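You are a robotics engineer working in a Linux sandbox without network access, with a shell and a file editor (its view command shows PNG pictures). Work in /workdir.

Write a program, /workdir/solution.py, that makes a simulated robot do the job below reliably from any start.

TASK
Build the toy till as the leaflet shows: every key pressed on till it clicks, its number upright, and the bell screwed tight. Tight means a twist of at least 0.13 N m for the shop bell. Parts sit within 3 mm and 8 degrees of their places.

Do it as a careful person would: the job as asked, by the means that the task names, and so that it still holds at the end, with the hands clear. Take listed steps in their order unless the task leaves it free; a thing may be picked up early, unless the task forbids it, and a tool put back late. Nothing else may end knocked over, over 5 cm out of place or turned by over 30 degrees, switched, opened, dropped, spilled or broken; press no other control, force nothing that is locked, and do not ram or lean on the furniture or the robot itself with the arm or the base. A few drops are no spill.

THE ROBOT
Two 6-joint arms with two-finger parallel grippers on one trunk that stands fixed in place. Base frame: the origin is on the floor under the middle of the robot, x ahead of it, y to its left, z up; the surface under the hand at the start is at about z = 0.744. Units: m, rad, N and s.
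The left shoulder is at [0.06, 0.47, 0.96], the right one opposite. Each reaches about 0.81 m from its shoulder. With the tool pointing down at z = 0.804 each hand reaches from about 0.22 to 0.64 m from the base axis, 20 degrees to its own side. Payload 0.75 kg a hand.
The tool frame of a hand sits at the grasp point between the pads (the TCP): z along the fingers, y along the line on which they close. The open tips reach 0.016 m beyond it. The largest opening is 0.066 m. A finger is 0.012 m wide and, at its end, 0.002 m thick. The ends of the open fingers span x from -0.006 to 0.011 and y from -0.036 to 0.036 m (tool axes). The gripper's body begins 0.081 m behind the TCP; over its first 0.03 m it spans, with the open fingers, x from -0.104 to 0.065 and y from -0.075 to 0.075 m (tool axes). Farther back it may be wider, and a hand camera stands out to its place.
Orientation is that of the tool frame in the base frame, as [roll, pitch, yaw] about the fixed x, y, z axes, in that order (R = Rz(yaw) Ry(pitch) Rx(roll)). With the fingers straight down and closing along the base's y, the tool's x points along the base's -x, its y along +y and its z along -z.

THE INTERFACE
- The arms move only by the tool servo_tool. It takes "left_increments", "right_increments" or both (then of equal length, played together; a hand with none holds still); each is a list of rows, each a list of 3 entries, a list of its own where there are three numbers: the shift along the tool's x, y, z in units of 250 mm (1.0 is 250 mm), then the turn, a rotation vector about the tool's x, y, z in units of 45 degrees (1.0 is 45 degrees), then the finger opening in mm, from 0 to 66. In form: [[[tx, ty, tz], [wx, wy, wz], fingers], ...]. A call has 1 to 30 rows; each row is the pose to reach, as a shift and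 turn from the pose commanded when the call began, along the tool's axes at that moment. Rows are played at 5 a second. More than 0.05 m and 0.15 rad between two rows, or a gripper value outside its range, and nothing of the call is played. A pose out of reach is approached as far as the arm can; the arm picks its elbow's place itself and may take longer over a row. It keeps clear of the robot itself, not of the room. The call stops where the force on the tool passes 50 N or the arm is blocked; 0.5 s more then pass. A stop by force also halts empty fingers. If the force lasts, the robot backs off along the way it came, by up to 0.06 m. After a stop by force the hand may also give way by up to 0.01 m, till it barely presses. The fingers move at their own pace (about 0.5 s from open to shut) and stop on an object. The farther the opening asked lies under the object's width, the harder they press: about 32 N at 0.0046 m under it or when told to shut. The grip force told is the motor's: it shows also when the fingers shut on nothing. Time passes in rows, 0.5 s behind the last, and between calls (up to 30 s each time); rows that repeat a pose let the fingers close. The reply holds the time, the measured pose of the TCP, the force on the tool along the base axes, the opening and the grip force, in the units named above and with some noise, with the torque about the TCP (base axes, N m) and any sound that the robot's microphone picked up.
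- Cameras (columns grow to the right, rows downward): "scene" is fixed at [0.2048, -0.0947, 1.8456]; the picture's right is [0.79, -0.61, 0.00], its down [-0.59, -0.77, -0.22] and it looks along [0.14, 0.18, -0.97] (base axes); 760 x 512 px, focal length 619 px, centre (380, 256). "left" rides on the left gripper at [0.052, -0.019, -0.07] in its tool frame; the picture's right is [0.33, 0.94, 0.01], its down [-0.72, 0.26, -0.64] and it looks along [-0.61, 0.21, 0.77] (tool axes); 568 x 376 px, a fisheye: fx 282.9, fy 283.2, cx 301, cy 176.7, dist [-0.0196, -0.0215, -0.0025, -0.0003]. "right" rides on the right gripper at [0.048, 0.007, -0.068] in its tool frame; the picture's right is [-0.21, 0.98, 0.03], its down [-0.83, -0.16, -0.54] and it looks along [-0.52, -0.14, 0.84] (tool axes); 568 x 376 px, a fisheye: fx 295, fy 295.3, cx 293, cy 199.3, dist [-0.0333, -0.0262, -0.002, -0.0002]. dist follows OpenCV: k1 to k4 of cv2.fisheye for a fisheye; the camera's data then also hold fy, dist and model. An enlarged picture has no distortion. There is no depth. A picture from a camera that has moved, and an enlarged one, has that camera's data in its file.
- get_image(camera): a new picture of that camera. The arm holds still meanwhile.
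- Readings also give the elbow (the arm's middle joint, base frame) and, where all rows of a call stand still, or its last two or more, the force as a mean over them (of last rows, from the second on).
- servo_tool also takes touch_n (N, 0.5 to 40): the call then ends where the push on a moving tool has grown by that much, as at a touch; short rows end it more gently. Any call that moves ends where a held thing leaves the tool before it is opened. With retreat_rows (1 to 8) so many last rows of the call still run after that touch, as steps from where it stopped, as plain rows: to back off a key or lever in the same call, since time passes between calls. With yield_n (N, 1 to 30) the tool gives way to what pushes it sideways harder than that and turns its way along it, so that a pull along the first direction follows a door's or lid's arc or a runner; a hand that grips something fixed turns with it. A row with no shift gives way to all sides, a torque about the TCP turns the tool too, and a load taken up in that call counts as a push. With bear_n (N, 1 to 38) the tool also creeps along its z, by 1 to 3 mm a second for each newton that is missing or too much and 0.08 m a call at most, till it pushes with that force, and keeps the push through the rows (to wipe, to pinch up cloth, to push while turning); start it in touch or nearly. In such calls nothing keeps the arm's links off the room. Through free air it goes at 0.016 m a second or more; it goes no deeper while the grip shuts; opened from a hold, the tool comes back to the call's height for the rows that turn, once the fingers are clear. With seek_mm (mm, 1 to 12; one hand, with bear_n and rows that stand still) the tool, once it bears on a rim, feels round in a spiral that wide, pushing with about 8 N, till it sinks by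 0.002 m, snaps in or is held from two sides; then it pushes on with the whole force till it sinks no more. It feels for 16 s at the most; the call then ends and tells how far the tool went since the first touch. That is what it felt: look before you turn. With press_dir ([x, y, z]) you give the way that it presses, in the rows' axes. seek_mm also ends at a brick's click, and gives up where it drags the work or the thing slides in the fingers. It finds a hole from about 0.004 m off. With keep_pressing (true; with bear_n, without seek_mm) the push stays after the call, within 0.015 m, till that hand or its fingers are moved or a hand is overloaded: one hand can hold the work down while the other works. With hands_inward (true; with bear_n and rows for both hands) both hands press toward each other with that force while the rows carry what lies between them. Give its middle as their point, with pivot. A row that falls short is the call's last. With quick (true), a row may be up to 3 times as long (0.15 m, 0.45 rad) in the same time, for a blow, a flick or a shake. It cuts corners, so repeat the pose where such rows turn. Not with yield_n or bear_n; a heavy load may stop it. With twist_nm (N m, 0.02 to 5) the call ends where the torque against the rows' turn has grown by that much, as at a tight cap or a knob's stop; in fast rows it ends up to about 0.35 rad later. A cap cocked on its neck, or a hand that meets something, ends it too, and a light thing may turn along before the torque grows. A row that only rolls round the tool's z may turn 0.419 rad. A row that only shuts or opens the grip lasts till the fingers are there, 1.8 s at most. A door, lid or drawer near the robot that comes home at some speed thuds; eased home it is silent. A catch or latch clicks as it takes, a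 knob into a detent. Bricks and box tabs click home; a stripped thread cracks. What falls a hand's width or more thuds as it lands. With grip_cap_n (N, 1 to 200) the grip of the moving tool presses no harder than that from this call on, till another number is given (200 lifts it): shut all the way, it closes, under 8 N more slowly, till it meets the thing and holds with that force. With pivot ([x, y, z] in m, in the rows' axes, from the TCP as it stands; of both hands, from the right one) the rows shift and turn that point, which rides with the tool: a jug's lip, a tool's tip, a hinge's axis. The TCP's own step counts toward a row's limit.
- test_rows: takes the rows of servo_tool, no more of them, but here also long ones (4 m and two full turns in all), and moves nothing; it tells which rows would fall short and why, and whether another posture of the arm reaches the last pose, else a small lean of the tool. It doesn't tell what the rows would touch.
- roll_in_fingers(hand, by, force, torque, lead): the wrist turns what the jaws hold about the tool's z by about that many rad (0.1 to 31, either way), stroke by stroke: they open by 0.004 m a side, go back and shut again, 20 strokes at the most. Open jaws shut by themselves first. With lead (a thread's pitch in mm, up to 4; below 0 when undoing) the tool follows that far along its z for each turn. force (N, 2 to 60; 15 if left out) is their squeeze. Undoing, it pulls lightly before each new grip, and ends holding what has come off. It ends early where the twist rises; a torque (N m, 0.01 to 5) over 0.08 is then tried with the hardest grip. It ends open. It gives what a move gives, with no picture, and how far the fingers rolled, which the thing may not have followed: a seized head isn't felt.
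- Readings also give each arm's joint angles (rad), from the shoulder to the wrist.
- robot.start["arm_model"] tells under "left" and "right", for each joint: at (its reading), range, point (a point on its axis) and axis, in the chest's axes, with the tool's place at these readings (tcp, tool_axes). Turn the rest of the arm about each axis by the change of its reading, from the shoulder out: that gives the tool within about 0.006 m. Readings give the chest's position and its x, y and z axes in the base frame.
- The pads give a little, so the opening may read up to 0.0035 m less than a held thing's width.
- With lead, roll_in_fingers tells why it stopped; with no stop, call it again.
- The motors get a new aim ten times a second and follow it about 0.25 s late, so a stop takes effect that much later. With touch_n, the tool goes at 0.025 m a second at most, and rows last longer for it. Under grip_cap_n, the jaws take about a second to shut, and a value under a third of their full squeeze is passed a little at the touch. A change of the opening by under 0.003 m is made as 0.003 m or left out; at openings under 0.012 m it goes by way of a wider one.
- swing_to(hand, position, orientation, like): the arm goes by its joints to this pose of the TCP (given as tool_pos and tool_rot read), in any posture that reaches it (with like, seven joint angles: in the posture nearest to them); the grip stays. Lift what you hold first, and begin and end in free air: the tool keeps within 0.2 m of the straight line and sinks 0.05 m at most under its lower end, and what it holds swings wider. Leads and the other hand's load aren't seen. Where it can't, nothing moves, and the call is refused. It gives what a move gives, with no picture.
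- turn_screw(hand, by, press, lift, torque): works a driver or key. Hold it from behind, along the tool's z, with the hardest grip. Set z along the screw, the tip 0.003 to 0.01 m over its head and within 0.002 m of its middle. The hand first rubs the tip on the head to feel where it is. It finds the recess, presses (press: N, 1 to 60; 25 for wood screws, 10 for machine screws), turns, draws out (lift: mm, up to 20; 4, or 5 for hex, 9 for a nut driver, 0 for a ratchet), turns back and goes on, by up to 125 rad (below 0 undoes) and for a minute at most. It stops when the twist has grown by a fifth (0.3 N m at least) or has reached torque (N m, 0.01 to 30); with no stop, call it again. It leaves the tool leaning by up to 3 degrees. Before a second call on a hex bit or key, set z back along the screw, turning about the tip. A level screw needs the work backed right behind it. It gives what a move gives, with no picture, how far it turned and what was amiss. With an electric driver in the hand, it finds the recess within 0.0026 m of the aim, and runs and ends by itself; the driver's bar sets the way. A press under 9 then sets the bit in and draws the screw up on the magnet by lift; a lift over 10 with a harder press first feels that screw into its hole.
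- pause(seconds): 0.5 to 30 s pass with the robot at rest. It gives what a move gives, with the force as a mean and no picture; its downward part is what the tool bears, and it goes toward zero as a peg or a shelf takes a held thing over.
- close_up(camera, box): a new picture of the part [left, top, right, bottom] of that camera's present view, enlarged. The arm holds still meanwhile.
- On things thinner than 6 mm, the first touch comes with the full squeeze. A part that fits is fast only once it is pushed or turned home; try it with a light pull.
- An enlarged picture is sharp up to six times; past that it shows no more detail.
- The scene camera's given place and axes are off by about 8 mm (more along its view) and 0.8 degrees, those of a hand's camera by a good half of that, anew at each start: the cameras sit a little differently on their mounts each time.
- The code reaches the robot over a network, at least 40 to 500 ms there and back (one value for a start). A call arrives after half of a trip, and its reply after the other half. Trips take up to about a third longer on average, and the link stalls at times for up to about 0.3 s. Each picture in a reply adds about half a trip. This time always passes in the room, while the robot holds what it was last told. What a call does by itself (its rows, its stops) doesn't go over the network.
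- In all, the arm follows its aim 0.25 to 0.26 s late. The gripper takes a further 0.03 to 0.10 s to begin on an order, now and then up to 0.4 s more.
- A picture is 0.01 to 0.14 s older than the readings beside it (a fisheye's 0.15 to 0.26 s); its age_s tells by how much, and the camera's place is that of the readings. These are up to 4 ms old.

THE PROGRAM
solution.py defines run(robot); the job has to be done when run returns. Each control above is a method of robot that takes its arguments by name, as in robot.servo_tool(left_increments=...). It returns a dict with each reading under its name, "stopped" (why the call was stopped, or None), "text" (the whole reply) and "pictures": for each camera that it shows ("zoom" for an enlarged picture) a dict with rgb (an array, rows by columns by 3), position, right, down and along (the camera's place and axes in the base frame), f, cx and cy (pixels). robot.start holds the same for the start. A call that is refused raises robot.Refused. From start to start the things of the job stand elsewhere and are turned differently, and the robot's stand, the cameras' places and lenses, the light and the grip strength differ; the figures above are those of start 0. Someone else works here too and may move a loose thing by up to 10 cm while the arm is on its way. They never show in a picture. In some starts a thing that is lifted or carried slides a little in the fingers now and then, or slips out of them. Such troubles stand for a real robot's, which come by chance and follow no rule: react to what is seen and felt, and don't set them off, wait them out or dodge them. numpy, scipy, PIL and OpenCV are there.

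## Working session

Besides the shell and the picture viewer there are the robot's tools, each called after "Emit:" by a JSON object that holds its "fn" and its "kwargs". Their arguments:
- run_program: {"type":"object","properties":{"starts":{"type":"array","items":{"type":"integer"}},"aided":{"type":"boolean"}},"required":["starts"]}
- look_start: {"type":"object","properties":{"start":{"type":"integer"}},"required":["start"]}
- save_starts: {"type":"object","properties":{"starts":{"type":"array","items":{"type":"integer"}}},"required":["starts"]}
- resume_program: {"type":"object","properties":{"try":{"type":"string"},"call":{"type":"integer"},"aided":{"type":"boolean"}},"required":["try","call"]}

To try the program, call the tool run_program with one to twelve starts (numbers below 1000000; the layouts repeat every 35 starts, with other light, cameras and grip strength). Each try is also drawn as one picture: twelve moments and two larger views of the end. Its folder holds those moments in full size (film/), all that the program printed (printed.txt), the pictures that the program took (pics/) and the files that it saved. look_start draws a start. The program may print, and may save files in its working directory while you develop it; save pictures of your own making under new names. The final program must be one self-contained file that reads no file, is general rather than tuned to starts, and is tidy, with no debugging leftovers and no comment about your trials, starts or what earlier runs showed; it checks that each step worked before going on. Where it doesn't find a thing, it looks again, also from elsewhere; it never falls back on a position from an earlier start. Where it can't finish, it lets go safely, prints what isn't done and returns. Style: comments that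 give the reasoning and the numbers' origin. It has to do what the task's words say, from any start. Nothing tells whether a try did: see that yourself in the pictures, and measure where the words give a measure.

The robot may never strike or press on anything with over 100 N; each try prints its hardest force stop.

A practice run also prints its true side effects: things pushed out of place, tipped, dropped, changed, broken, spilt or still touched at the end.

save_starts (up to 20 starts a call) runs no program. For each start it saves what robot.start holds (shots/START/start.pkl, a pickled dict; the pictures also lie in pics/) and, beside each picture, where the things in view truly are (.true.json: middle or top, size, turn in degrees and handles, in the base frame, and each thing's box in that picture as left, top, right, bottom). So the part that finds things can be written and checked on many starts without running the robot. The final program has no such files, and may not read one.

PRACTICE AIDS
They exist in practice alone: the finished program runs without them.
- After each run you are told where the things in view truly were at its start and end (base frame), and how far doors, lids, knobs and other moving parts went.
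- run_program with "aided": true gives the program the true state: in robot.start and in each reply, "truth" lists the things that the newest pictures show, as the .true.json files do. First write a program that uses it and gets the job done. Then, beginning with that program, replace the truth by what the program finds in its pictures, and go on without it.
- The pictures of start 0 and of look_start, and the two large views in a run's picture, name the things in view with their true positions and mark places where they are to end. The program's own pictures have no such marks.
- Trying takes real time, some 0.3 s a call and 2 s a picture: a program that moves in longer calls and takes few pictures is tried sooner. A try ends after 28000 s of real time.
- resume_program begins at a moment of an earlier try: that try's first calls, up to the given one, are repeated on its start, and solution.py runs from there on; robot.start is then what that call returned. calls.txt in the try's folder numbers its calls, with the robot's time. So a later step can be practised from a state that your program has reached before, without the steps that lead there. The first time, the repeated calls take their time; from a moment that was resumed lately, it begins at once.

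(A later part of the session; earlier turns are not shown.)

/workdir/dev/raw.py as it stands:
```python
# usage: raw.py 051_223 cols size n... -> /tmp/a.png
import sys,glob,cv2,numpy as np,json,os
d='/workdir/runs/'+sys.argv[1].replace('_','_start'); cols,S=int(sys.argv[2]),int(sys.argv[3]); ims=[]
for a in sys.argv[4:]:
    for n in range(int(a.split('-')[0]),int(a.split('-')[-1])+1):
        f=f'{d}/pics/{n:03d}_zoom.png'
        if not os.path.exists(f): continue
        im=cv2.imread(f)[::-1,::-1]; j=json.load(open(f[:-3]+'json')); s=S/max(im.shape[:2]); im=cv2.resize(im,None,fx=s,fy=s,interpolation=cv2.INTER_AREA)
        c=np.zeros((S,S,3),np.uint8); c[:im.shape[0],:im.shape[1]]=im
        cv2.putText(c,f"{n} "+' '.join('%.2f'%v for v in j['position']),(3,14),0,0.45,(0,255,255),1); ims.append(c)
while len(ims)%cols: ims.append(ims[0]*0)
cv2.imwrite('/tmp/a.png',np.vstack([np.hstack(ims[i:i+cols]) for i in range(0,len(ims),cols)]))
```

```bash
cd /workdir && ls runs/059_start294/pics | grep png | tr '\n' ' ' | tail -c 1500; python3 dev/raw.py 059_294 7 220 410-515
```

```text
.png 302_zoom.png 310_zoom.png 313_zoom.png 314_zoom.png 325_zoom.png 332_zoom.png 334_zoom.png 335_zoom.png 342_zoom.png 345_zoom.png 349_zoom.png 351_zoom.png 353_zoom.png 359_zoom.png 369_zoom.png 373_zoom.png 375_zoom.png 379_zoom.png 381_zoom.png 383_zoom.png 388_zoom.png 399_zoom.png 405_zoom.png 410_zoom.png 411_zoom.png 413_zoom.png 415_zoom.png 416_zoom.png 424_zoom.png 426_zoom.png 428_zoom.png 430_zoom.png 435_zoom.png 437_zoom.png 438_zoom.png 441_zoom.png 442_zoom.png 445_zoom.png 446_zoom.png 449_zoom.png 450_zoom.png 452_zoom.png 453_zoom.png 455_zoom.png 456_zoom.png 461_zoom.png 462_zoom.png 465_zoom.png 466_zoom.png 469_zoom.png 470_zoom.png 474_zoom.png 475_zoom.png 479_zoom.png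 480_zoom.png 486_zoom.png 488_zoom.png 489_zoom.png 491_zoom.png 493_zoom.png 495_zoom.png 500_zoom.png 502_zoom.png 503_zoom.png 512_zoom.png 514_zoom.png 517_zoom.png 519_zoom.png 521_zoom.png 525_zoom.png 530_zoom.png 535_zoom.png 540_zoom.png 543_zoom.png 544_zoom.png 547_zoom.png 551_zoom.png 552_zoom.png 560_zoom.png 562_zoom.png 564_zoom.png 566_zoom.png 568_zoom.png 570_zoom.png 575_zoom.png 577_zoom.png 579_zoom.png 581_zoom.png 583_zoom.png 585_zoom.png 589_zoom.png 591_zoom.png 593_zoom.png 595_zoom.png 597_zoom.png 599_zoom.png 604_zoom.png 606_zoom.png 608_zoom.png 610_zoom.png 612_zoom.png 614_zoom.png 618_zoom.png 620_zoom.png 622_zoom.png 624_zoom.png 627_zoom.png 629_zoom.png 631_zoom.png 635_zoom.png 637_zoom.png 639_zoom.png 641_zoom.png 643_zoom.png 645_zoom.png 
```

View /tmp/a.png

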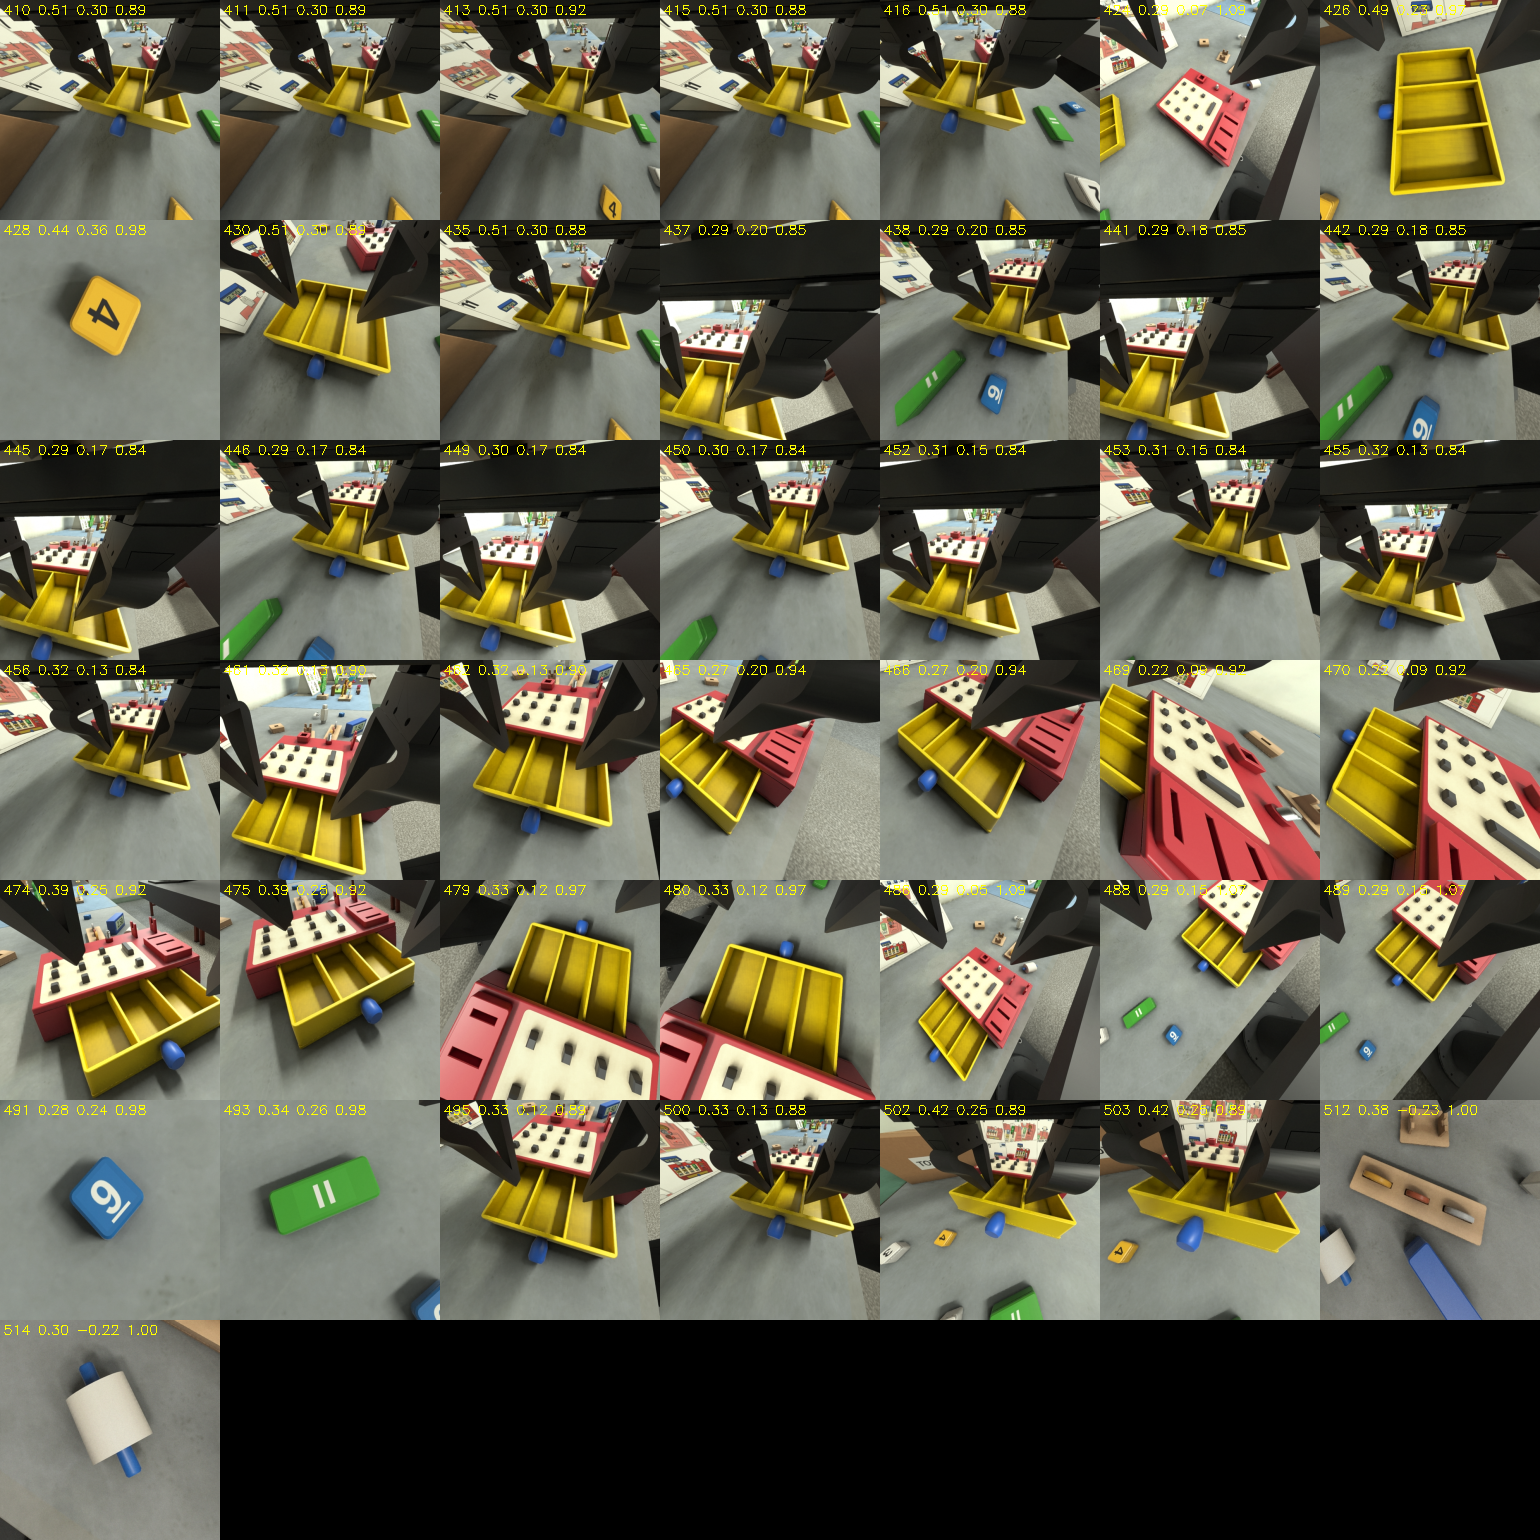

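View /workdir/runs/059_start309/film.png

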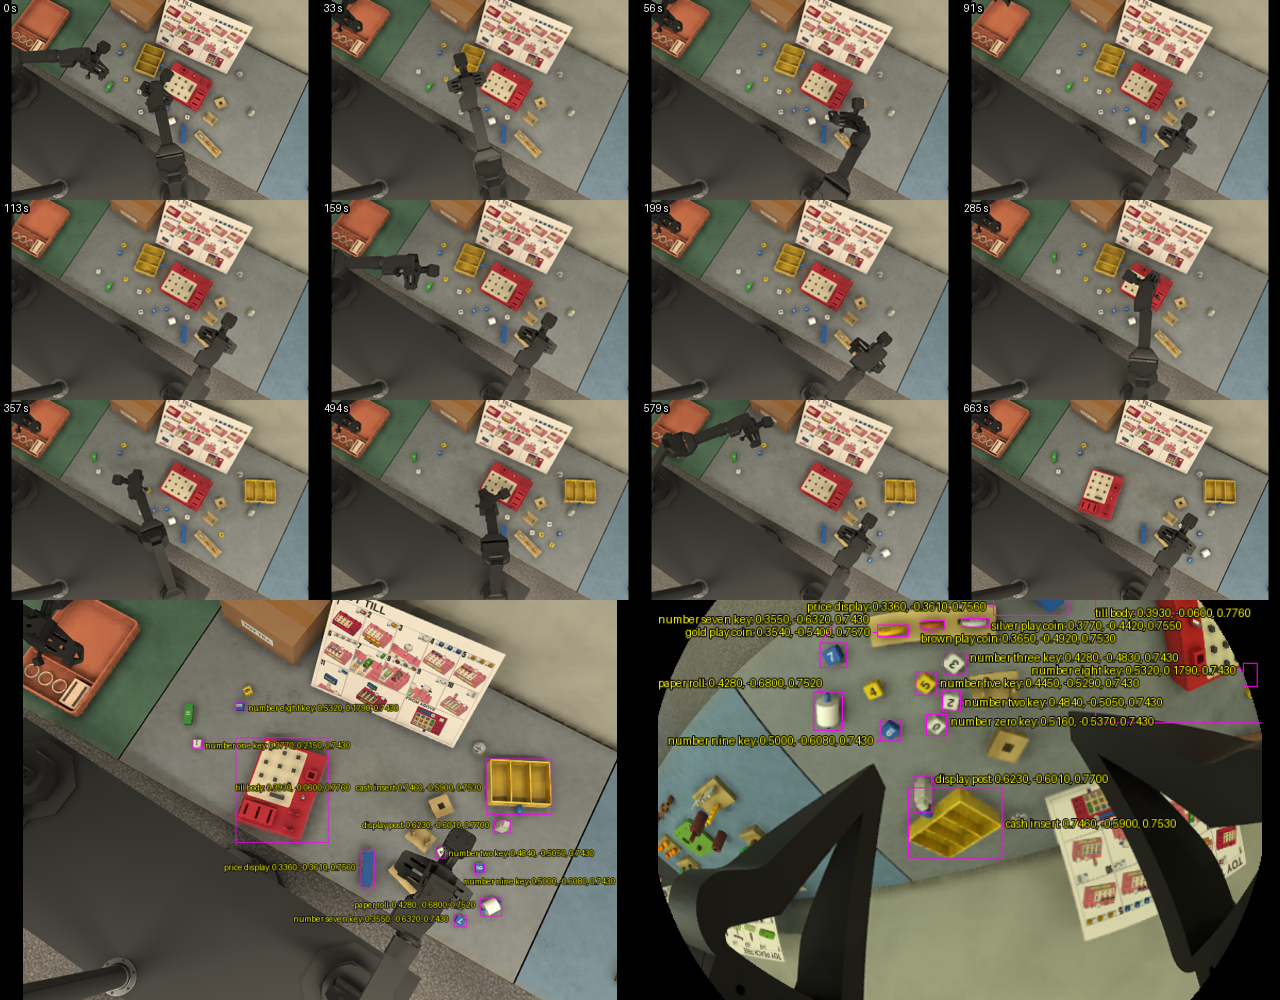

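```bash
cd /workdir && cat src/g_cell.py
```

```text
# ---------------------------------------------------------------- the work cell

def lookout(arm, target, distance, lean, spin, side=0.0):
    """The tool's pose that shows a point just beside the fingertips, from so far away.

    lean tips the fingers away from the shoulder, side tips them sideways, spin turns the wrist.
    """
    away = target - arm.chain.shoulder
    R = Rz(np.arctan2(away[1], away[0])) @ Ry(-lean) @ Rx(side) @ Rz(spin) @ DOWN
    camera = arm.chain.mount[:3, 3]
    return pose(target - R @ (camera + distance * unit([-0.25, -2 * camera[1], 1])), R)


CELL, CORNER, GRID = 2 * MM, np.array([-0.1, -0.9]), (550, 900)      # the map of the table: a cell's size, origin, cells
LOOKOUTS = [(x, y) for k, y in enumerate((0.53, 0.32, 0.11)) for x in (0.29, 0.47, 0.65)[::(-1) ** k]]
ROBOT = [block(None, 560, 1300, 0, 832, 0, -100)] + [block(None, 190, 190, 0, 1030, 60, 50, y) for y in (-470, 470)]


def cells_of(points):
    index = np.clip(np.rint((points[..., :2] - CORNER) / CELL).astype(int), 0, np.array(GRID) - 1)
    return index[..., 0], index[..., 1]


def disc(radius):
    return cv2.getStructuringElement(cv2.MORPH_ELLIPSE, (2 * round(radius / CELL) + 1,) * 2)


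def stamp(grid, points, value):
    """Fills the cells under the convex hull of the points."""
    cv2.fillConvexPoly(grid, cv2.convexHull(np.int32(np.stack(cells_of(points)[::-1], -1))), float(value))
    return grid


class Cell:
    """What is known of the table, the till and the parts, and the means to look at them."""

    def __init__(self, robot):
        self.robot = robot
        self.arms = {hand: Arm(robot, hand) for hand in HANDS}
        self.arms["left"].other, self.arms["right"].other = self.arms["right"], self.arms["left"]
        self.table, self.scale = 0.744, 1.0          # the task's rough height, until measured
        self.parts, self.busy = {}, None
        self.floor = self.clutter = None             # maps: where there is table; how high other things stand
        self.towers = None                           # the same for the carton and the leaflet alone, with a margin

    @property
    def till(self):
        return self.parts["till"]

    @property
    def pieces(self):
        return list(self.parts.values())[2:]

    @property
    def loose(self):
        """The pieces that have been found and are not yet on the till."""
        return [part for part in self.pieces if part.pose is not None and part.on is not self.till]

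    def put(self, carrier, T):
        """Notes a new pose of a thing, and of what rides on it."""
        for part in self.pieces:
            if part.on is carrier:
                part.pose = T @ inv(carrier.pose) @ part.pose
        carrier.pose = T

    def astray(self, part):
        """Whether a part lies loose on the till, where it may lean on a stem."""
        return part.on is None and apply(part.pose, part.points)[:, 2].min() > self.table + 0.03

    def bodies(self, but=(), seen_from=np.eye(4)):
        return [(p.solids, inv(seen_from) @ p.pose) for p in self.parts.values() if p.pose is not None and p not in but]

    def hiding(self, pic, but):
        return pic.fingers + self.bodies(but, pic.pose)

    def heights(self, but=()):
        """The map of the highest known thing over each cell. A top keeps the slope it is seen with: a degree is 4 mm across the till."""
        grid = np.full(GRID, self.table, np.float32)
        for solids, T in self.bodies(but) + [(ROBOT, np.eye(4))]:
            up = T[:3, 2] if T[2, 2] > 0.99 else Z
            for points in (apply(T, solid.points) for solid in solids):
                j, i = cv2.findNonZero(stamp(np.zeros(GRID, np.uint8), points, 1)).reshape(-1, 2).T
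                grid[i, j] = np.maximum(grid[i, j], (np.max(points @ up) - (CORNER + np.c_[i, j] * CELL) @ up[:2]) / up[2])
        return grid

    def travel(self, arm, target, speed=0.3):
        """Takes the tool, with what it holds, to a pose: by the lowest arch that clears everything."""
        if self.busy not in (None, arm.hand):
            other = self.arms[self.busy]
            self.travel(other, other.chain.fk(REST))
        self.busy = arm.hand
        if not arm.aim_known:
            arm.swing(arm.near(raised(arm.tool, 0.01)))
        points = np.vstack([arm.hull(arm.gap)] + ([apply(arm.held, edge_points(arm.part.solids[:1]))] if arm.part else []))
        heights = cv2.dilate(np.max([self.heights([arm.part]), self.clutter, self.towers], 0), disc(8 * MM))
        ends, best = (arm.tool, target), (np.inf, None)
        for rise in np.arange(0, 0.27, 0.03):
            top = min(T[2, 3] for T in ends) + rise
            stops = [arm.angles] + [arm.near(raised(T, max(0, top - T[2, 3]))) for T in ends] + [arm.near(target)]
            path = np.vstack([np.linspace(a, b, 2 + int(np.abs(a - b).max() / 0.04)) for a, b in zip(stops, stops[1:])])
            clouds = np.array([apply(arm.chain.fk(q), points) for q in path])
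            dips = np.maximum(heights[cells_of(clouds)] + 15 * MM - clouds[..., 2], 0).sum(1)
            # Near its two ends the tool may be as close to things as it is at these.
            near_end = np.min([norm(clouds[..., :2] - clouds[k, :, :2]).max(1) for k in (0, -1)], 0) < 6 * MM
            best = min(best, (np.max(dips * ~near_end) + 0.01 * rise, stops), key=lambda b: b[0])
            if best[0] <= 0.01 * rise:
                break
        arm.check(arm.follow([[stop] for stop in best[1][1:]], speed))

    def view_from(self, arm, point, distance, spin=0.0, side=0.0, lean=-10 * DEG):
        """Takes an empty hand to where it sees the point, leaning no more than its reach needs."""
        views = np.array([lookout(arm, point, distance, lean + more * DEG, spin, side) for more in range(0, 70, 4)])
        clouds = np.array([apply(T, arm.hull(OPEN)) for T in views])
        heights = cv2.dilate(np.max([self.heights(), self.clutter, self.towers], 0), disc(0.015))
        ok = arm.chain.ik_many(views, 0.01)[1] & np.all(clouds[..., 2] > heights[cells_of(clouds)] + 0.02, 1)
        if ok.any():
            arm.opening = OPEN
            self.travel(arm, views[ok][0])
        return ok.any()

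    def nearest_arm(self, point):
        return min(self.arms.values(), key=lambda arm: norm(point - arm.chain.shoulder) - 0.1 * (arm.hand == self.busy))

    def built(self, pic):
        """The solids of the till and of the parts on it, in the till's frame.

        The drawer's front, and any side seen so aslant that it mirrors the table, would give false edges; they are masked.
        """
        camera = (inv(self.till.pose) @ pic.pose)[:3, 3]
        masks = [mask.resized(self.scale) for mask in SIDES
                 if mask is SIDES[0] or 0 < (camera - mask.middle * self.scale)[:2] @ unit(mask.middle[:2]) < 0.4 * camera[2]]
        return self.till.solids + masks + [solid.moved(inv(self.till.pose) @ part.pose, part.name in STEMS)
                                           for part in self.pieces if part.on is self.till for solid in part.solids]

    def find_till_again(self):
        """Looks for the till from above, wherever about its last place it may now stand."""
        till = self.till
        for spin, arm in itertools.product((0, 60 * DEG), sorted(self.arms.values(), key=lambda a: a.hand != self.busy)):
            if self.view_from(arm, till.pose[:3, 3], 0.38, spin):
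                pic = arm.look_at(till.pose[:3, 3], 0.27)
                T, share = settle(pic, self.built(pic), till.pose, pic.fingers, 0.012)
                if share < 0.8:
                    fit = find_till(pic, self.table, self.built(pic))
                    if fit.share > share:
                        T, share = settle(pic, self.built(pic), levelled(pic.pose @ fit.T, self.table), pic.fingers, 8 * MM)
                note("find_till_again", share, T)
                if share > 0.7:
                    return self.put(till, T)
        raise Trouble("the till is not to be seen")

    def examine(self, arm, spot, level, length, candidates, fallen):
        """Takes a close picture of a spot, and notes a candidate that is seen there better than it was before."""
        if candidates[0].colour == "brown" and self.clutter[cells_of(spot)] > self.table + MM:
            return                                   # a wooden stand has a coin's colour, and edges enough
        pic = arm.look_at(spot, 1.6 * max(part.radius for part in candidates) + 0.015)
        unsure = [p for p in self.parts.values() if p.score < SURE or p.on in candidates]
        others = self.hiding(pic, unsure)
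        score, T, part = identify(pic, spot, length, level, candidates, others, fallen, level > self.table)
        note("identify", spot, length, part.name, score)
        if part.name == "rack":                      # the rack counts as found when its coins are
            for coin, share, P in coins_in_rack(pic, self.parts, T, others) if score > 0.85 else ():
                if share > coin.score and coin.on is not self.till:
                    coin.pose, coin.score, coin.on, part.pose = P, share, part, T
            part.score = min(self.parts[name].score for name in SLOTS)
        elif score >= SURE or score > part.score and not any(overlap(apply(T, 0.8 * part.points), apply(P, solids[0].points))
                                                             for solids, P in self.bodies(unsure + [self.till] * int(level > self.table))):
            part.pose, part.score, part.on = T, score, None

    def look_round(self, arm, point, wanted, fallen=False):
        """Takes a wide picture, and a closer one of each patch in it that may be a wanted part."""
        view = Overview(arm.look_at(point, 0.18), self.table)
        for colour in ("yellow", "blue", "green", "wood", "brown", "grey", "chrome"):
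            open_ = [part for part in wanted if part.score < SURE]
            for pixel, length in list(view.patches(colour, self.bodies(open_, view.pic.pose))):
                candidates = [part for part in open_ if part.colour == colour and part.score < SURE
                              and (1.2 if colour == "wood" else 0.4) * part.radius < length < 2 * part.radius + 0.025]
                if candidates:
                    self.examine(arm, on_level(view.pic, pixel, self.table + 0.015), self.table, length, candidates, fallen)
        return view

    def comb(self, arm, view, part):
        """Tries the part's outline on everything unexplained on the table, and on all of its colour that has fallen on the till."""
        pic, others = view.pic, self.hiding(view.pic, [part])
        deck = apply(self.till.pose, np.mgrid[-96:97:16, -72:73:16, DECK + 4:DECK + 5].reshape(3, -1).T * MM * self.scale)
        alike = np.isin(view.tints, TINTS[part.colour]) & ~view.covered(self.hiding(pic, [part, self.till, self.parts["drawer"]]), 2)
        places = [(pixel, self.table) for pixel in view.unexplained(others)]
        places += [(pic.pixels(apply(inv(pic.pose), spot + 8 * MM * Z)), spot[2]) for spot in deck[view.shows(alike, deck + 8 * MM * Z)]]
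        fits = [(*locate(pic, part, pixel, 0.015, level, part.rests, others, level > self.table), level) for pixel, level in places]
        for T, share, level in sorted(fits, key=lambda f: -f[1])[:4]:
            if share > 0.6 and part.score < SURE:
                self.examine(arm, apply(T, part.middle), level, 2 * part.radius, [part], True)

    def find(self, part, near=None):
        """Looks for a part: from several sides about a point, or about a doubtful sighting; else all over the table."""
        part.lose()
        wanted = [part]
        if part.name in SLOTS:
            wanted.append(self.parts["rack"])
            wanted[1].score = 0.0

        def look(point, *stance):
            arm = self.nearest_arm(point)
            if part.score < SURE and self.view_from(arm, point, *stance):
                view = self.look_round(arm, point, wanted, True)
                if part.score < LIKELY and part.name != "drawer":        # its colour can't be missed
                    self.comb(arm, view, part)

        def circle_round(point):
            for distance, spin, side, lean in ((0.34, 0, 0, -10), (0.24, 70, 20, 10), (0.24, -70, -20, 10), (0.24, 150, 0, -15)):
                look(point if part.score < LIKELY else part.pose[:3, 3], distance, spin * DEG, side * DEG, lean * DEG)

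        points = [np.array([x, y * side, self.table]) for side in (1, -1) for x, y in LOOKOUTS]
        if near is not None:
            points.sort(key=lambda point: norm(point - near))
            circle_round(np.r_[near[:2], self.table])
        for point in points:
            best = part.score
            if best < LIKELY:
                look(point, 0.3, 40 * DEG)
                if part.score > best:
                    circle_round(part.pose[:3, 3])
        note("find", part.name, part.score, part.pose)
        if part.pose is None:
            raise Trouble(f"the {part} is not to be found")

    def survey(self):
        """Looks over the whole table for the parts, for bare table, and for what else stands there."""
        self.clutter = self.towers = np.full(GRID, self.table + 0.12, np.float32)
        views = []
        for arm in self.arms.values():
            for x, y in LOOKOUTS:
                point = np.array([x, y * np.sign(arm.chain.shoulder[1]), self.table])
                if self.view_from(arm, point, 0.38):
                    views.append(self.look_round(arm, point, [p for p in self.parts.values() if p.name not in SLOTS]))
                    views[-1].pic.forget()
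        self.find_till_again()
        self.map_table(views)
        checkpoint(self, "surveyed")
        for part in self.pieces:
            if part.score < SURE:
                self.find(part, None if part.pose is None else part.pose[:3, 3])
        self.map_table(views)

    def map_table(self, views):
        """Table is where any view shows it. Wood, card and paper stand where none does, as high as no view sees past."""
        shape = np.array(GRID) // 2
        ground = np.c_[CORNER + (np.indices(shape).reshape(2, -1).T + 0.25) * 2 * CELL, np.full(shape.prod(), self.table)]
        bare = np.any([view.shows(view.bare, ground) for view in views], 0)
        known = [view.covered(self.bodies((), view.pic.pose), 3) & ~view.hidden for view in views]
        stuff = ~bare & np.any([view.shows(view.stuff & ~mask, ground) for view, mask in zip(views, known)], 0)
        tops = np.full(stuff.sum(), 0.2)
        for level in (0.16, 0.12, 0.09, 0.07, 0.055, 0.04, 0.03, 0.02, 0.01):
            points = ground[stuff] + [0, 0, level]
            for view, mask in zip(views, known):
                tops[view.shows(view.bare | (mask & (level > 0.05)), points)] = level
        clutter = np.zeros(len(ground), np.float32)
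        clutter[stuff] = tops
        clutter = cv2.morphologyEx(clutter.reshape(shape), cv2.MORPH_OPEN, np.ones((3, 3)))
        labels = cv2.connectedComponents(np.uint8(clutter > 0))[1]
        size = np.sqrt(np.bincount(labels.ravel()))[labels] * 2 * CELL
        clutter[size < 0.042] = 0                    # smaller than any stand: glare, or a part
        towers = np.float32(0.28) * (clutter > 0.1) * (size > 0.12)       # too wide to see past; the carton on its end is that high
        self.clutter, towers = (np.float32(self.table) + grid.repeat(2, 0).repeat(2, 1) for grid in (clutter, towers))
        self.towers = cv2.dilate(towers, disc(0.012))                     # what the map and the hand may be off together
        floor = np.uint8(bare.reshape(shape).repeat(2, 0).repeat(2, 1))
        for part in self.parts.values():
            if part.pose is not None:
                stamp(floor, apply(part.pose, part.points), 1)
        self.floor = (cv2.morphologyEx(floor, cv2.MORPH_CLOSE, disc(0.024)) > 0) & (self.clutter < self.table + MM)

    def first_sight(self, arm):
        """The till's fit from a high lookout over the middle of the table, or from beside that."""
        side = np.sign(arm.chain.shoulder[1])
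        for x, y in ((0.5, 0), (0.5, -0.15 * side), (0.5, 0.15 * side), (0.6, 0), (0.35, 0)):
            for lean in np.arange(15, 60, 5) * DEG:
                angles = arm.chain.ik(lookout(arm, np.array([x, y, self.table]), 0.46, lean, 0), 0.01)
                if angles is not None:
                    arm.swing(angles)
                    pic = arm.look_at(np.array([x, y, self.table]), 0.36)
                    fit = find_till(pic, self.table)
                    if fit.share > 0.7:
                        return pic.pose @ fit.T
                    break
        raise Trouble("the till is not to be seen")

    def circle_till(self, arm):
        """Looks at the till from varied postures, and at the fingers. Gives the sightings, and the best fit of the fingers."""
        till, sightings, fingers = self.first_sight(arm), [], Fit(None)
        for distance, lean, spin, side in ((0.38, 25, -120, 10), (0.25, 0, -70, -20), (0.36, 50, -25, 20), (0.25, 0, 0, 0),
                                           (0.40, 20, 35, -25), (0.25, 10, 80, 20), (0.30, 40, 130, -10)):
            middle = apply(till, [0, 0, DECK * MM])
            views = [lookout(arm, middle, distance, (lean + more) * DEG, spin * DEG, side * DEG) for more in range(0, 45, 5)]
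            angles, ok = arm.chain.ik_many(np.array(views), 0.02)
            ok &= np.array([apply(T, FINGERTIP)[2] for T in views]) > self.table + 0.125
            if not ok.any():
                continue
            arm.follow([angles[ok][:1]])
            pic = arm.look(apply(till, TILL[0].points * 1.25))
            fit = Fit(inv(pic.pose) @ till)
            for reach, slack in ((0.05, 2 * MM), (0.012, MM), (0.003, 0.25 * MM)):
                fit = fit_shape(pic, TILL, fit.T, belief([0.03] * 3 + [0.1] * 3), reach, pic.fingers, slack)
            if fit.share < 0.75:
                fit = find_till(pic, till[2, 3])
            if fit.share > 0.75:
                sightings.append((arm.hand, arm.q, fit))
                till = pic.pose @ fit.T
            if fingers.share < 0.97:
                fingers = max(self.see_fingers(arm), fingers, key=lambda f: f.share)
                arm.chain.mount = inv(fingers.T)
        arm.follow([[REST]])
        return sightings, fingers

    def measure_up(self):
        """Calibrates both arms on the till. Its views agree to a misfit of 1 or so, unless it has been moved between them."""
        chains = {hand: arm.chain for hand, arm in self.arms.items()}
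        for allowed in (1.3, 1.8, 2.5):
            for arm in self.arms.values():
                arm.chain.offsets, arm.chain.mount = np.zeros(6), arm.chain.told_mount
                arm.swing(REST)
            sightings, fingers = zip(*map(self.circle_till, self.arms.values()))
            if min(map(len, sightings)) < 4 or min(fit.share for fit in fingers) < 0.85:
                continue
            hand, q, fit = sightings[-1][-1]
            till = levelled(chains[hand].fk(q) @ chains[hand].mount @ fit.T, self.table)
            till, scale, misfit = calibrate(chains, sum(sightings, []), dict(zip(HANDS, fingers)), till)
            note("calibrated", list(map(len, sightings)), scale, misfit, till, [c.offsets * 1e3 for c in chains.values()])
            if misfit < allowed:
                self.parts, self.scale, self.table = kit(scale), scale, till[2, 3]
                self.till.pose, self.till.score = till, 1.0
                return
        raise Trouble("the cameras could not be calibrated")

    @staticmethod
    def see_fingers(arm):
        pic = arm.look_at(apply(arm.tool, FINGERTIP / 2), 0.058)
        solids = [s.moved(pose([0, side * arm.gap / 2, 0])) for side in (1, -1) for s in FINGERS[side]]
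        fits = []
        for depth in (-9 * MM, 0, 9 * MM):           # only the short tips tell the depth, so start from several
            fit = Fit(inv(nudge(arm.chain.told_mount, [0, 0, depth, 0, 0, 0])))
            for reach, slack in ((0.015, MM), (0.003, 0.4 * MM), (0.001, 0.15 * MM)):
                guess = pose(fit.T[:3, 3], arm.chain.told_mount[:3, :3].T)
                fit = fit_shape(pic, solids, guess, belief([0.01] * 3 + [0.007] * 3), reach, slack=slack)
            fits.append(fit)
        return max(fits, key=lambda f: f.share)
```

```bash
cd /workdir && cat src/c_vision.py && cat src/b_models.py
```

```text
# ---------------------------------------------------------------- fitting shapes to pictures

class Picture:
    """An enlarged (so undistorted) picture, with the best estimate of its camera's pose."""

    def __init__(self, data, camera_pose, fingers=()):
        self.rgb, self.pose, self.fingers = data["rgb"], camera_pose, list(fingers)
        self.f, self.centre = data["f"], np.array([data["cx"], data["cy"]]) - 0.5
        self.size = np.array(self.rgb.shape[1::-1])
        # In logarithms, light and colour cast drop out of the step across an edge.
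        self.log = np.log(cv2.GaussianBlur(self.rgb.astype(np.float32), (0, 0), 0.7) + 12)
        self.blurs = {}

    def blurred(self, sigma):
        if sigma not in self.blurs:
            self.blurs[sigma] = cv2.GaussianBlur(self.log, (0, 0), sigma)
        return self.blurs[sigma]

    def forget(self):
        """Drops the image and keeps its geometry."""
        self.rgb = self.log = self.blurs = None

    def pixels(self, points):
        """Pixels of points given in the camera's frame."""
        return points[..., :2] / np.maximum(points[..., 2:], MM) * self.f + self.centre

    def rays(self, pixels):
        flat = (pixels - self.centre) / self.f
        return np.concatenate([flat, np.ones_like(flat[..., :1])], -1)

    def inside(self, pixels, margin=0):
        return np.all((pixels >= margin) & (pixels <= self.size - 1 - margin), -1)


def sample(image, pixels):
    flat = pixels.reshape(pixels.shape[0], -1, 2).astype(np.float32)
    out = cv2.remap(image, flat, None, cv2.INTER_LINEAR, borderMode=cv2.BORDER_REPLICATE)
    return out.reshape(pixels.shape[:-1] + image.shape[2:])


def first_hits(rays, bodies):
    """Depth and number of the first solid on each camera ray; bodies are (solids, pose)."""
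    depth, which, count = np.full(len(rays), np.inf), np.full(len(rays), -1), 0
    for solids, T in bodies:
        origin, ways = inv(T)[:3, 3], rays @ T[:3, :3]
        along = unit(ways)
        for solid in solids:
            to = solid.middle - origin
            near = np.flatnonzero(to @ to - (along @ to) ** 2 < solid.radius ** 2)
            if len(near):
                rate = ways[near] @ solid.planes[:, :3].T + 1e-15
                t = -(solid.planes[:, :3] @ origin + solid.planes[:, 3]) / rate
                enter, leave = np.where(rate < 0, t, 0).max(1), np.where(rate > 0, t, np.inf).min(1)
                hit = (enter < leave) & (enter < depth[near])
                depth[near[hit]], which[near[hit]] = enter[hit], count
            count += 1
    return depth, which


def before_camera(points, T):
    """The corners of a convex solid at pose T, cut off 1 cm before the camera."""
    depth = apply(T, points)[:, 2] - 0.01
    front, back = depth > 0, depth <= 0
    share = depth[front, None] / (depth[front, None] - depth[back])
    cuts = points[front, None] + share[..., None] * (points[back] - points[front, None])
    return np.vstack([points[front], cuts.reshape(-1, 3)])


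def outline(pic, body, others, spacing):
    """Points on the visible outlines of a body's solids: model points, picture normals, owners."""
    solids, T = body
    points, normals, owners = [np.zeros((0, 3))], [np.zeros((0, 2))], [np.zeros(0, int)]
    for k, solid in enumerate(solids):
        model = before_camera(solid.points, T)
        if solid.look is None or len(model) < 4:
            continue
        corners = apply(T, model)
        px = pic.pixels(corners)
        a = cv2.convexHull(px.astype(np.float32), returnPoints=False)[:, 0]
        b = np.roll(a, -1)
        length = norm(px[b] - px[a]) + 1e-9
        ends = np.cumsum(length)
        at = np.arange(spacing / 2, min(ends[-1], 4000 * spacing), spacing)
        side = np.searchsorted(ends, at)
        a, b, share = a[side], b[side], 1 - (ends[side] - at) / length[side]
        share = share * corners[a, 2] / (share * corners[a, 2] + (1 - share) * corners[b, 2])
        points.append(model[a] + share[:, None] * (model[b] - model[a]))
        normals.append((px[b] - px[a])[:, ::-1] * [1, -1] / length[side, None])
        owners.append(np.full(len(at), k))
    points, normals, owners = np.vstack(points), np.vstack(normals), np.concatenate(owners)
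    keep = pic.inside(pic.pixels(apply(T, points)), 4)
    points, normals, owners = points[keep], normals[keep], owners[keep]
    seen = apply(T, points)
    px, n = pic.pixels(seen), len(points)
    bodies = [body] + list(others)
    depth, which = first_hits(pic.rays(np.vstack([px - 1.5 * normals, px + 3 * normals])), bodies)
    looks = np.array([s.look or "" for b in bodies for s in b[0]] + ["behind"])
    # An edge counts where its own colour lies inside, and outside another one that is no nearer.
    keep = (looks[which[:n]] == looks[owners]) & (looks[which[n:]] != looks[owners])
    keep &= depth[n:] > seen[:, 2] * (1 - 12 / pic.f) - MM
    keep &= np.array([s.edges for s in solids])[owners]
    return points[keep], normals[keep], owners[keep]


def edge_strength(step, weights):
    """How well colour steps (inside less outside) suit each point's look; 1 is a clear edge."""
    shape = (len(weights),) + (1,) * (step.ndim - 2)
    signed = np.sum(step * weights[:, :3].reshape(*shape, 3), -1)
    return signed + weights[:, 3].reshape(shape) * norm(step)


def best_shift(pic, px, normals, weights, reach):
    """The shift of the whole outline, up to reach pixels, that puts it on the clearest edges."""
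    some = slice(None, None, max(1, len(px) // 160))
    px, normals, weights = px[some], normals[some], weights[some]
    grain = max(reach / 14, 1.5)
    log = pic.blurred(0.75 * 1.5 ** round(np.log(grain / 1.5) / np.log(1.5)))
    line = np.arange(-round(reach / grain), round(reach / grain) + 1) * grain
    shifts = np.stack(np.meshgrid(line, line), -1).reshape(-1, 2)
    at, side = px[:, None] + shifts, grain * normals[:, None]
    strength = edge_strength(sample(log, at - side) - sample(log, at + side), weights)
    score = np.mean(np.clip(strength, -0.5, 1.5) * pic.inside(at), 0)
    score *= 1 - 0.15 * (norm(shifts) / reach) ** 2
    return shifts[score.argmax()], grain, score.max()


def edge_peaks(pic, px, normals, weights, reach):
    """Offsets and strengths of the edges met along each normal, within reach pixels."""
    line = np.arange(-reach - 3, reach + 4)
    at = px[:, None] + line[:, None] * normals[:, None]
    along = normals[:, None, ::-1] * [-1, 1]
    profile = sum(sample(pic.log, at + k * along) for k in (-1.5, 0, 1.5)) / 3
    step = (profile[:, :-4] + profile[:, 1:-3] - profile[:, 3:-1] - profile[:, 4:]) / 2
    strength = edge_strength(step, weights)
    a, b, c = strength[:, :-2], strength[:, 1:-1], strength[:, 2:]
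    peak = (b >= a) & (b > c) & (b > 0.35) & pic.inside(at[:, 3:-3], 2)
    offsets = line[3:-3] + np.clip(0.5 * (a - c) / np.minimum(a - 2 * b + c, -1e-9), -0.5, 0.5)
    return offsets, np.where(peak, np.minimum(b, 1.5), 0)


class Fit:
    """A shape's pose in the camera's frame, the share of its outline found, and how sure the pose is."""

    def __init__(self, T, share=0.0, information=np.zeros((6, 6))):
        self.T, self.share, self.information = T, share, information


def belief(spread, axes=np.eye(3)):
    """A prior from standard deviations of shift and turn in a frame in which the shape has these axes."""
    both = np.kron(np.eye(2), axes[:3, :3])
    return both.T @ np.diag(1 / np.square(spread)) @ both


def fit_shape(pic, solids, guess, prior, reach, others=(), slack=0.25 * MM):
    """Moves the guessed pose till the shape's outlines lie on the picture's edges.

    prior: how sure the guess is (inverse covariance of shift and turn in the shape's axes);
    reach: how far off the guess may be, across the view; others: bodies that may hide it.
    """
    T = guess
    spacing = np.clip(len(outline(pic, (solids, T), others, 6)[0]) / 6, 2, 6)          # in pixels; closer on a small outline
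    points, normals, owners = outline(pic, (solids, T), others, spacing)
    if len(points) < 12:
        return Fit(guess)
    looks = np.array([LOOKS.get(s.look, (0, 0, 0, 0)) for s in solids])
    seen = apply(T, points)
    per_m = pic.f / np.median(seen[:, 2])
    fine = max(slack * per_m, 0.7)
    shift, grain, _ = best_shift(pic, pic.pixels(seen), normals, looks[owners], reach * per_m)
    T = shifted(T, np.r_[shift / per_m, 0])
    wide = max(2.5 * grain, 4 * fine)
    for widths in ([wide, wide, wide * 0.7], np.geomspace(wide * 0.6, 1.5 * fine, 4), [1.5 * fine, fine, fine]):
        points, normals, owners = outline(pic, (solids, T), others, spacing)
        if len(points) < 12:
            return Fit(guess)
        start = pic.pixels(apply(T, points))
        offsets, strengths = edge_peaks(pic, start, normals, looks[owners], int(2.5 * widths[0]) + 1)
        rows = np.arange(len(points))
        for width in widths:
            seen = apply(T, points)
            misses = offsets - np.sum((pic.pixels(seen) - start) * normals, 1)[:, None]
            merit = strengths * np.exp(-0.5 * (misses / (1.5 * width)) ** 2)
            best = merit.argmax(1)
            miss, weight = misses[rows, best], np.minimum(merit[rows, best], 1)
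            slope = np.c_[normals, -np.sum(normals * seen[:, :2], 1) / seen[:, 2]] * pic.f / seen[:, 2:]
            slope = slope @ T[:3, :3]
            J = np.c_[slope, np.cross(points, slope)]
            # Neighbouring points err alike, so about four of them count as one reading.
            Jw = J * (weight / (4 * width * fine))[:, None]
            information = Jw.T @ J
            T = nudge(T, np.linalg.solve(information + prior, Jw.T @ miss + prior @ step_to(T, guess)))
    good = (strengths[rows, best] > 0) & (np.abs(miss) < 2 * fine)
    return Fit(T, good.mean(), information)


# ---------------------------------------------------------------- the kit's shapes

# What tells a colour from its surroundings: weights on the step in log red, green and blue
# across its outline, and a weight on the step's size for colours that may be lighter or darker.
LOOKS = {
    "red": (2, -2, 0, 0), "cream": (-2, 2, 0, 0), "dark": (-2.5, 0, 0, 0), "shade": (-2, -2, 0, 0),
    "blue": (-2, 0, 2, 0), "yellow": (0, 2, -2, 0), "green": (-2.5, 2.5, 0, 0), "wood": (3, 0, -3, 0),
    "brown": (0, 0, 0, 3), "grey": (0, 0, 0, 7), "chrome": (0, 0, 0, 10),
}


class Solid:
    """A convex piece of a shape, from points in mm. Without a look it only hides or is in the way."""

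    def __init__(self, look, *rings, edges=True):
        self.look, self.edges, self.points = look, edges, np.vstack(rings) * MM
        self.planes = np.unique(ConvexHull(self.points).equations.round(7), axis=0)
        self.middle = (self.points.min(0) + self.points.max(0)) / 2
        self.radius = norm(self.points - self.middle).max()

    def resized(self, scale):
        return Solid(self.look, self.points * scale / MM, edges=self.edges)

    def moved(self, T, edges=True):
        return Solid(self.look, apply(T, self.points) / MM, edges=self.edges and edges)


def ring(width, depth, z, radius=0.0, x=0.0, y=0.0):
    """A level rectangle with rounded corners."""
    arc = np.linspace(0, np.pi / 2, 4 if radius else 1)
    return np.array([(x + sx * (width / 2 + radius * (np.cos(a) - 1)), y + sy * (depth / 2 + radius * (np.sin(a) - 1)), z)
                     for sx in (1, -1) for sy in (1, -1) for a in arc])


def circle(radius, at, axis=2, middle=(0, 0, 0), count=32):
    a = np.arange(count) * 2 * np.pi / count
    return np.roll(np.c_[radius * np.cos(a), radius * np.sin(a), np.full(count, at)], axis + 1, 1) + middle


def block(look, width, depth, low, high, radius=0.0, x=0.0, y=0.0, edges=True, bevel=0.0):
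    top = ring(width - 2 * bevel, depth - 2 * bevel, high, max(radius - bevel, 0), x, y)
    return Solid(look, ring(width, depth, low, radius, x, y), ring(width, depth, high - bevel, radius, x, y), top, edges=edges)


def lathed(look, profile, axis=2, middle=(0, 0, 0), edges=True):
    """A round solid from (radius, place along the axis) pairs."""
    count = 32 if max(profile)[0] > 10 else 16
    return Solid(look, *[circle(radius, at, axis, middle, count) for radius, at in profile], edges=edges)


def edge_points(solids, spacing=8 * MM):
    """Points along the edges of solids, for telling what they would touch."""
    ends = np.vstack([s.points[ConvexHull(s.points).simplices[:, [0, 1, 1, 2, 2, 0]].reshape(-1, 2)] for s in solids])
    points = np.vstack([s.points for s in solids] + [np.linspace(a, b, 2 + int(norm(b - a) / spacing)) for a, b in ends])
    return points[np.unique(np.rint(points / spacing), axis=0, return_index=True)[1]]


# Sizes are in mm at the kit's middle size; all parts grow or shrink by one factor, found at the start.
# They are the parts' own, measured from camera pictures. The till's frame: x to the right,
# y to the back, z up from the middle of its underside. A part in its place has the same axes.
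DECK, STEM_TOP, SLOT_TOP, SOCKET_TOP, STUD_TOP, FORK_TOP, SILL = 50.0, 58.1, 61.45, 63.5, 71.0, 77.6, 6.0
KEY_ROWS = ("789", "456", "1230")                    # the leaflet's view from above, back row first
STEMS = {name: ((-84, -48, -12, 26)[column], 13.9 - 36 * row)
         for row, names in enumerate(KEY_ROWS) for column, name in enumerate(names)}
STEMS["total"] = (26, -4.1)
SLOTS = {"brown": (-64.1, 26), "silver": (-34.1, 30), "gold": (-4.1, 34)}     # y, and the coin's diameter
SOCKET, STUD, FORKS = (-48, 59.9), (10, 57.9), (78, 51.9)


def till_solids():
    solids = [Solid("red", ring(217, 161, 0, 1), ring(220, 164, 2.8, 2), ring(220, 164, 48.1, 2), ring(216.6, 160.6, 49.8, 1)),
              block("cream", 146.5, 110.6, 49.8, DECK, 5.3, -29, -22)]
    solids += [block("dark", 8.75, 35.65 if name == "total" else 8.75, DECK, STEM_TOP, 0, *at) for name, at in STEMS.items()]
    solids += [block("dark", size + 0.7, 5.63, SLOT_TOP, SLOT_TOP + 0.02, 0, 80, y) for y, size in SLOTS.values()]
    solids += [block("red", 4, 27, 49.8, FORK_TOP, 0, FORKS[0] + dx, FORKS[1], False) for dx in (-20, 20)]
    return solids + [block("red", 44, 84, 49.8, SLOT_TOP, 3, 80, -34, False),
                     block("red", 26, 26, 49.8, SOCKET_TOP, 3, *SOCKET, False), block(None, 9, 9, 49.8, STUD_TOP, 3, *STUD)]


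def finger(side):
    """One finger at zero opening, in the tool's frame: the tapered end, whose outline is fitted, and its root."""
    flip = np.array([1, side, 1])
    tip = np.array([(x, y, 16.3) for x in (-1.7, 8.3) for y in (0, 1.7)]) * flip
    waist = np.array([(-13.8, 3.3, -18), (17, 3.3, -18), (-13, 17, -18), (15, 17.1, -18)]) * flip
    return [Solid("dark", tip, waist),
            Solid("dark", waist, ring(58, 21, -42, 0, 0, 15) * flip, ring(58, 20, -58, 0, 0, 16) * flip,
                  ring(40, 19, -77, 0, 0, 16.5) * flip, edges=False)]


TILL = till_solids()
SIDES = [block(None, w, d, 0, 44, 0, x, y) for w, d, x, y in ((220, 0.4, 0, -82), (220, 0.4, 0, 82), (0.4, 164, -110, 0), (0.4, 164, 110, 0))]
FINGERS = {side: finger(side) for side in (1, -1)}
FINGERTIP = np.array([3.3, 0, 16.3]) * MM            # midway between the ends of the fingers
GRIPPER = [block(None, 44, 152, -101, -77), block(None, 64, 64, -220, -85, 0, -6),          # rail, motors
           Solid(None, ring(16, 46, -94, 0, -96), ring(80, 46, -118, 0, -76), ring(50, 46, -140, 0, -62))]
FINGER_POINTS = np.vstack([FINGERS[1][0].points, edge_points(FINGERS[1][:1], 6 * MM), edge_points(FINGERS[1][1:], 14 * MM)])
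GRIPPER_POINTS, CAMERA_POINTS = edge_points(GRIPPER, 20 * MM), edge_points([block(None, 30, 30, -26, 8, 6, 4)], 12 * MM)
```

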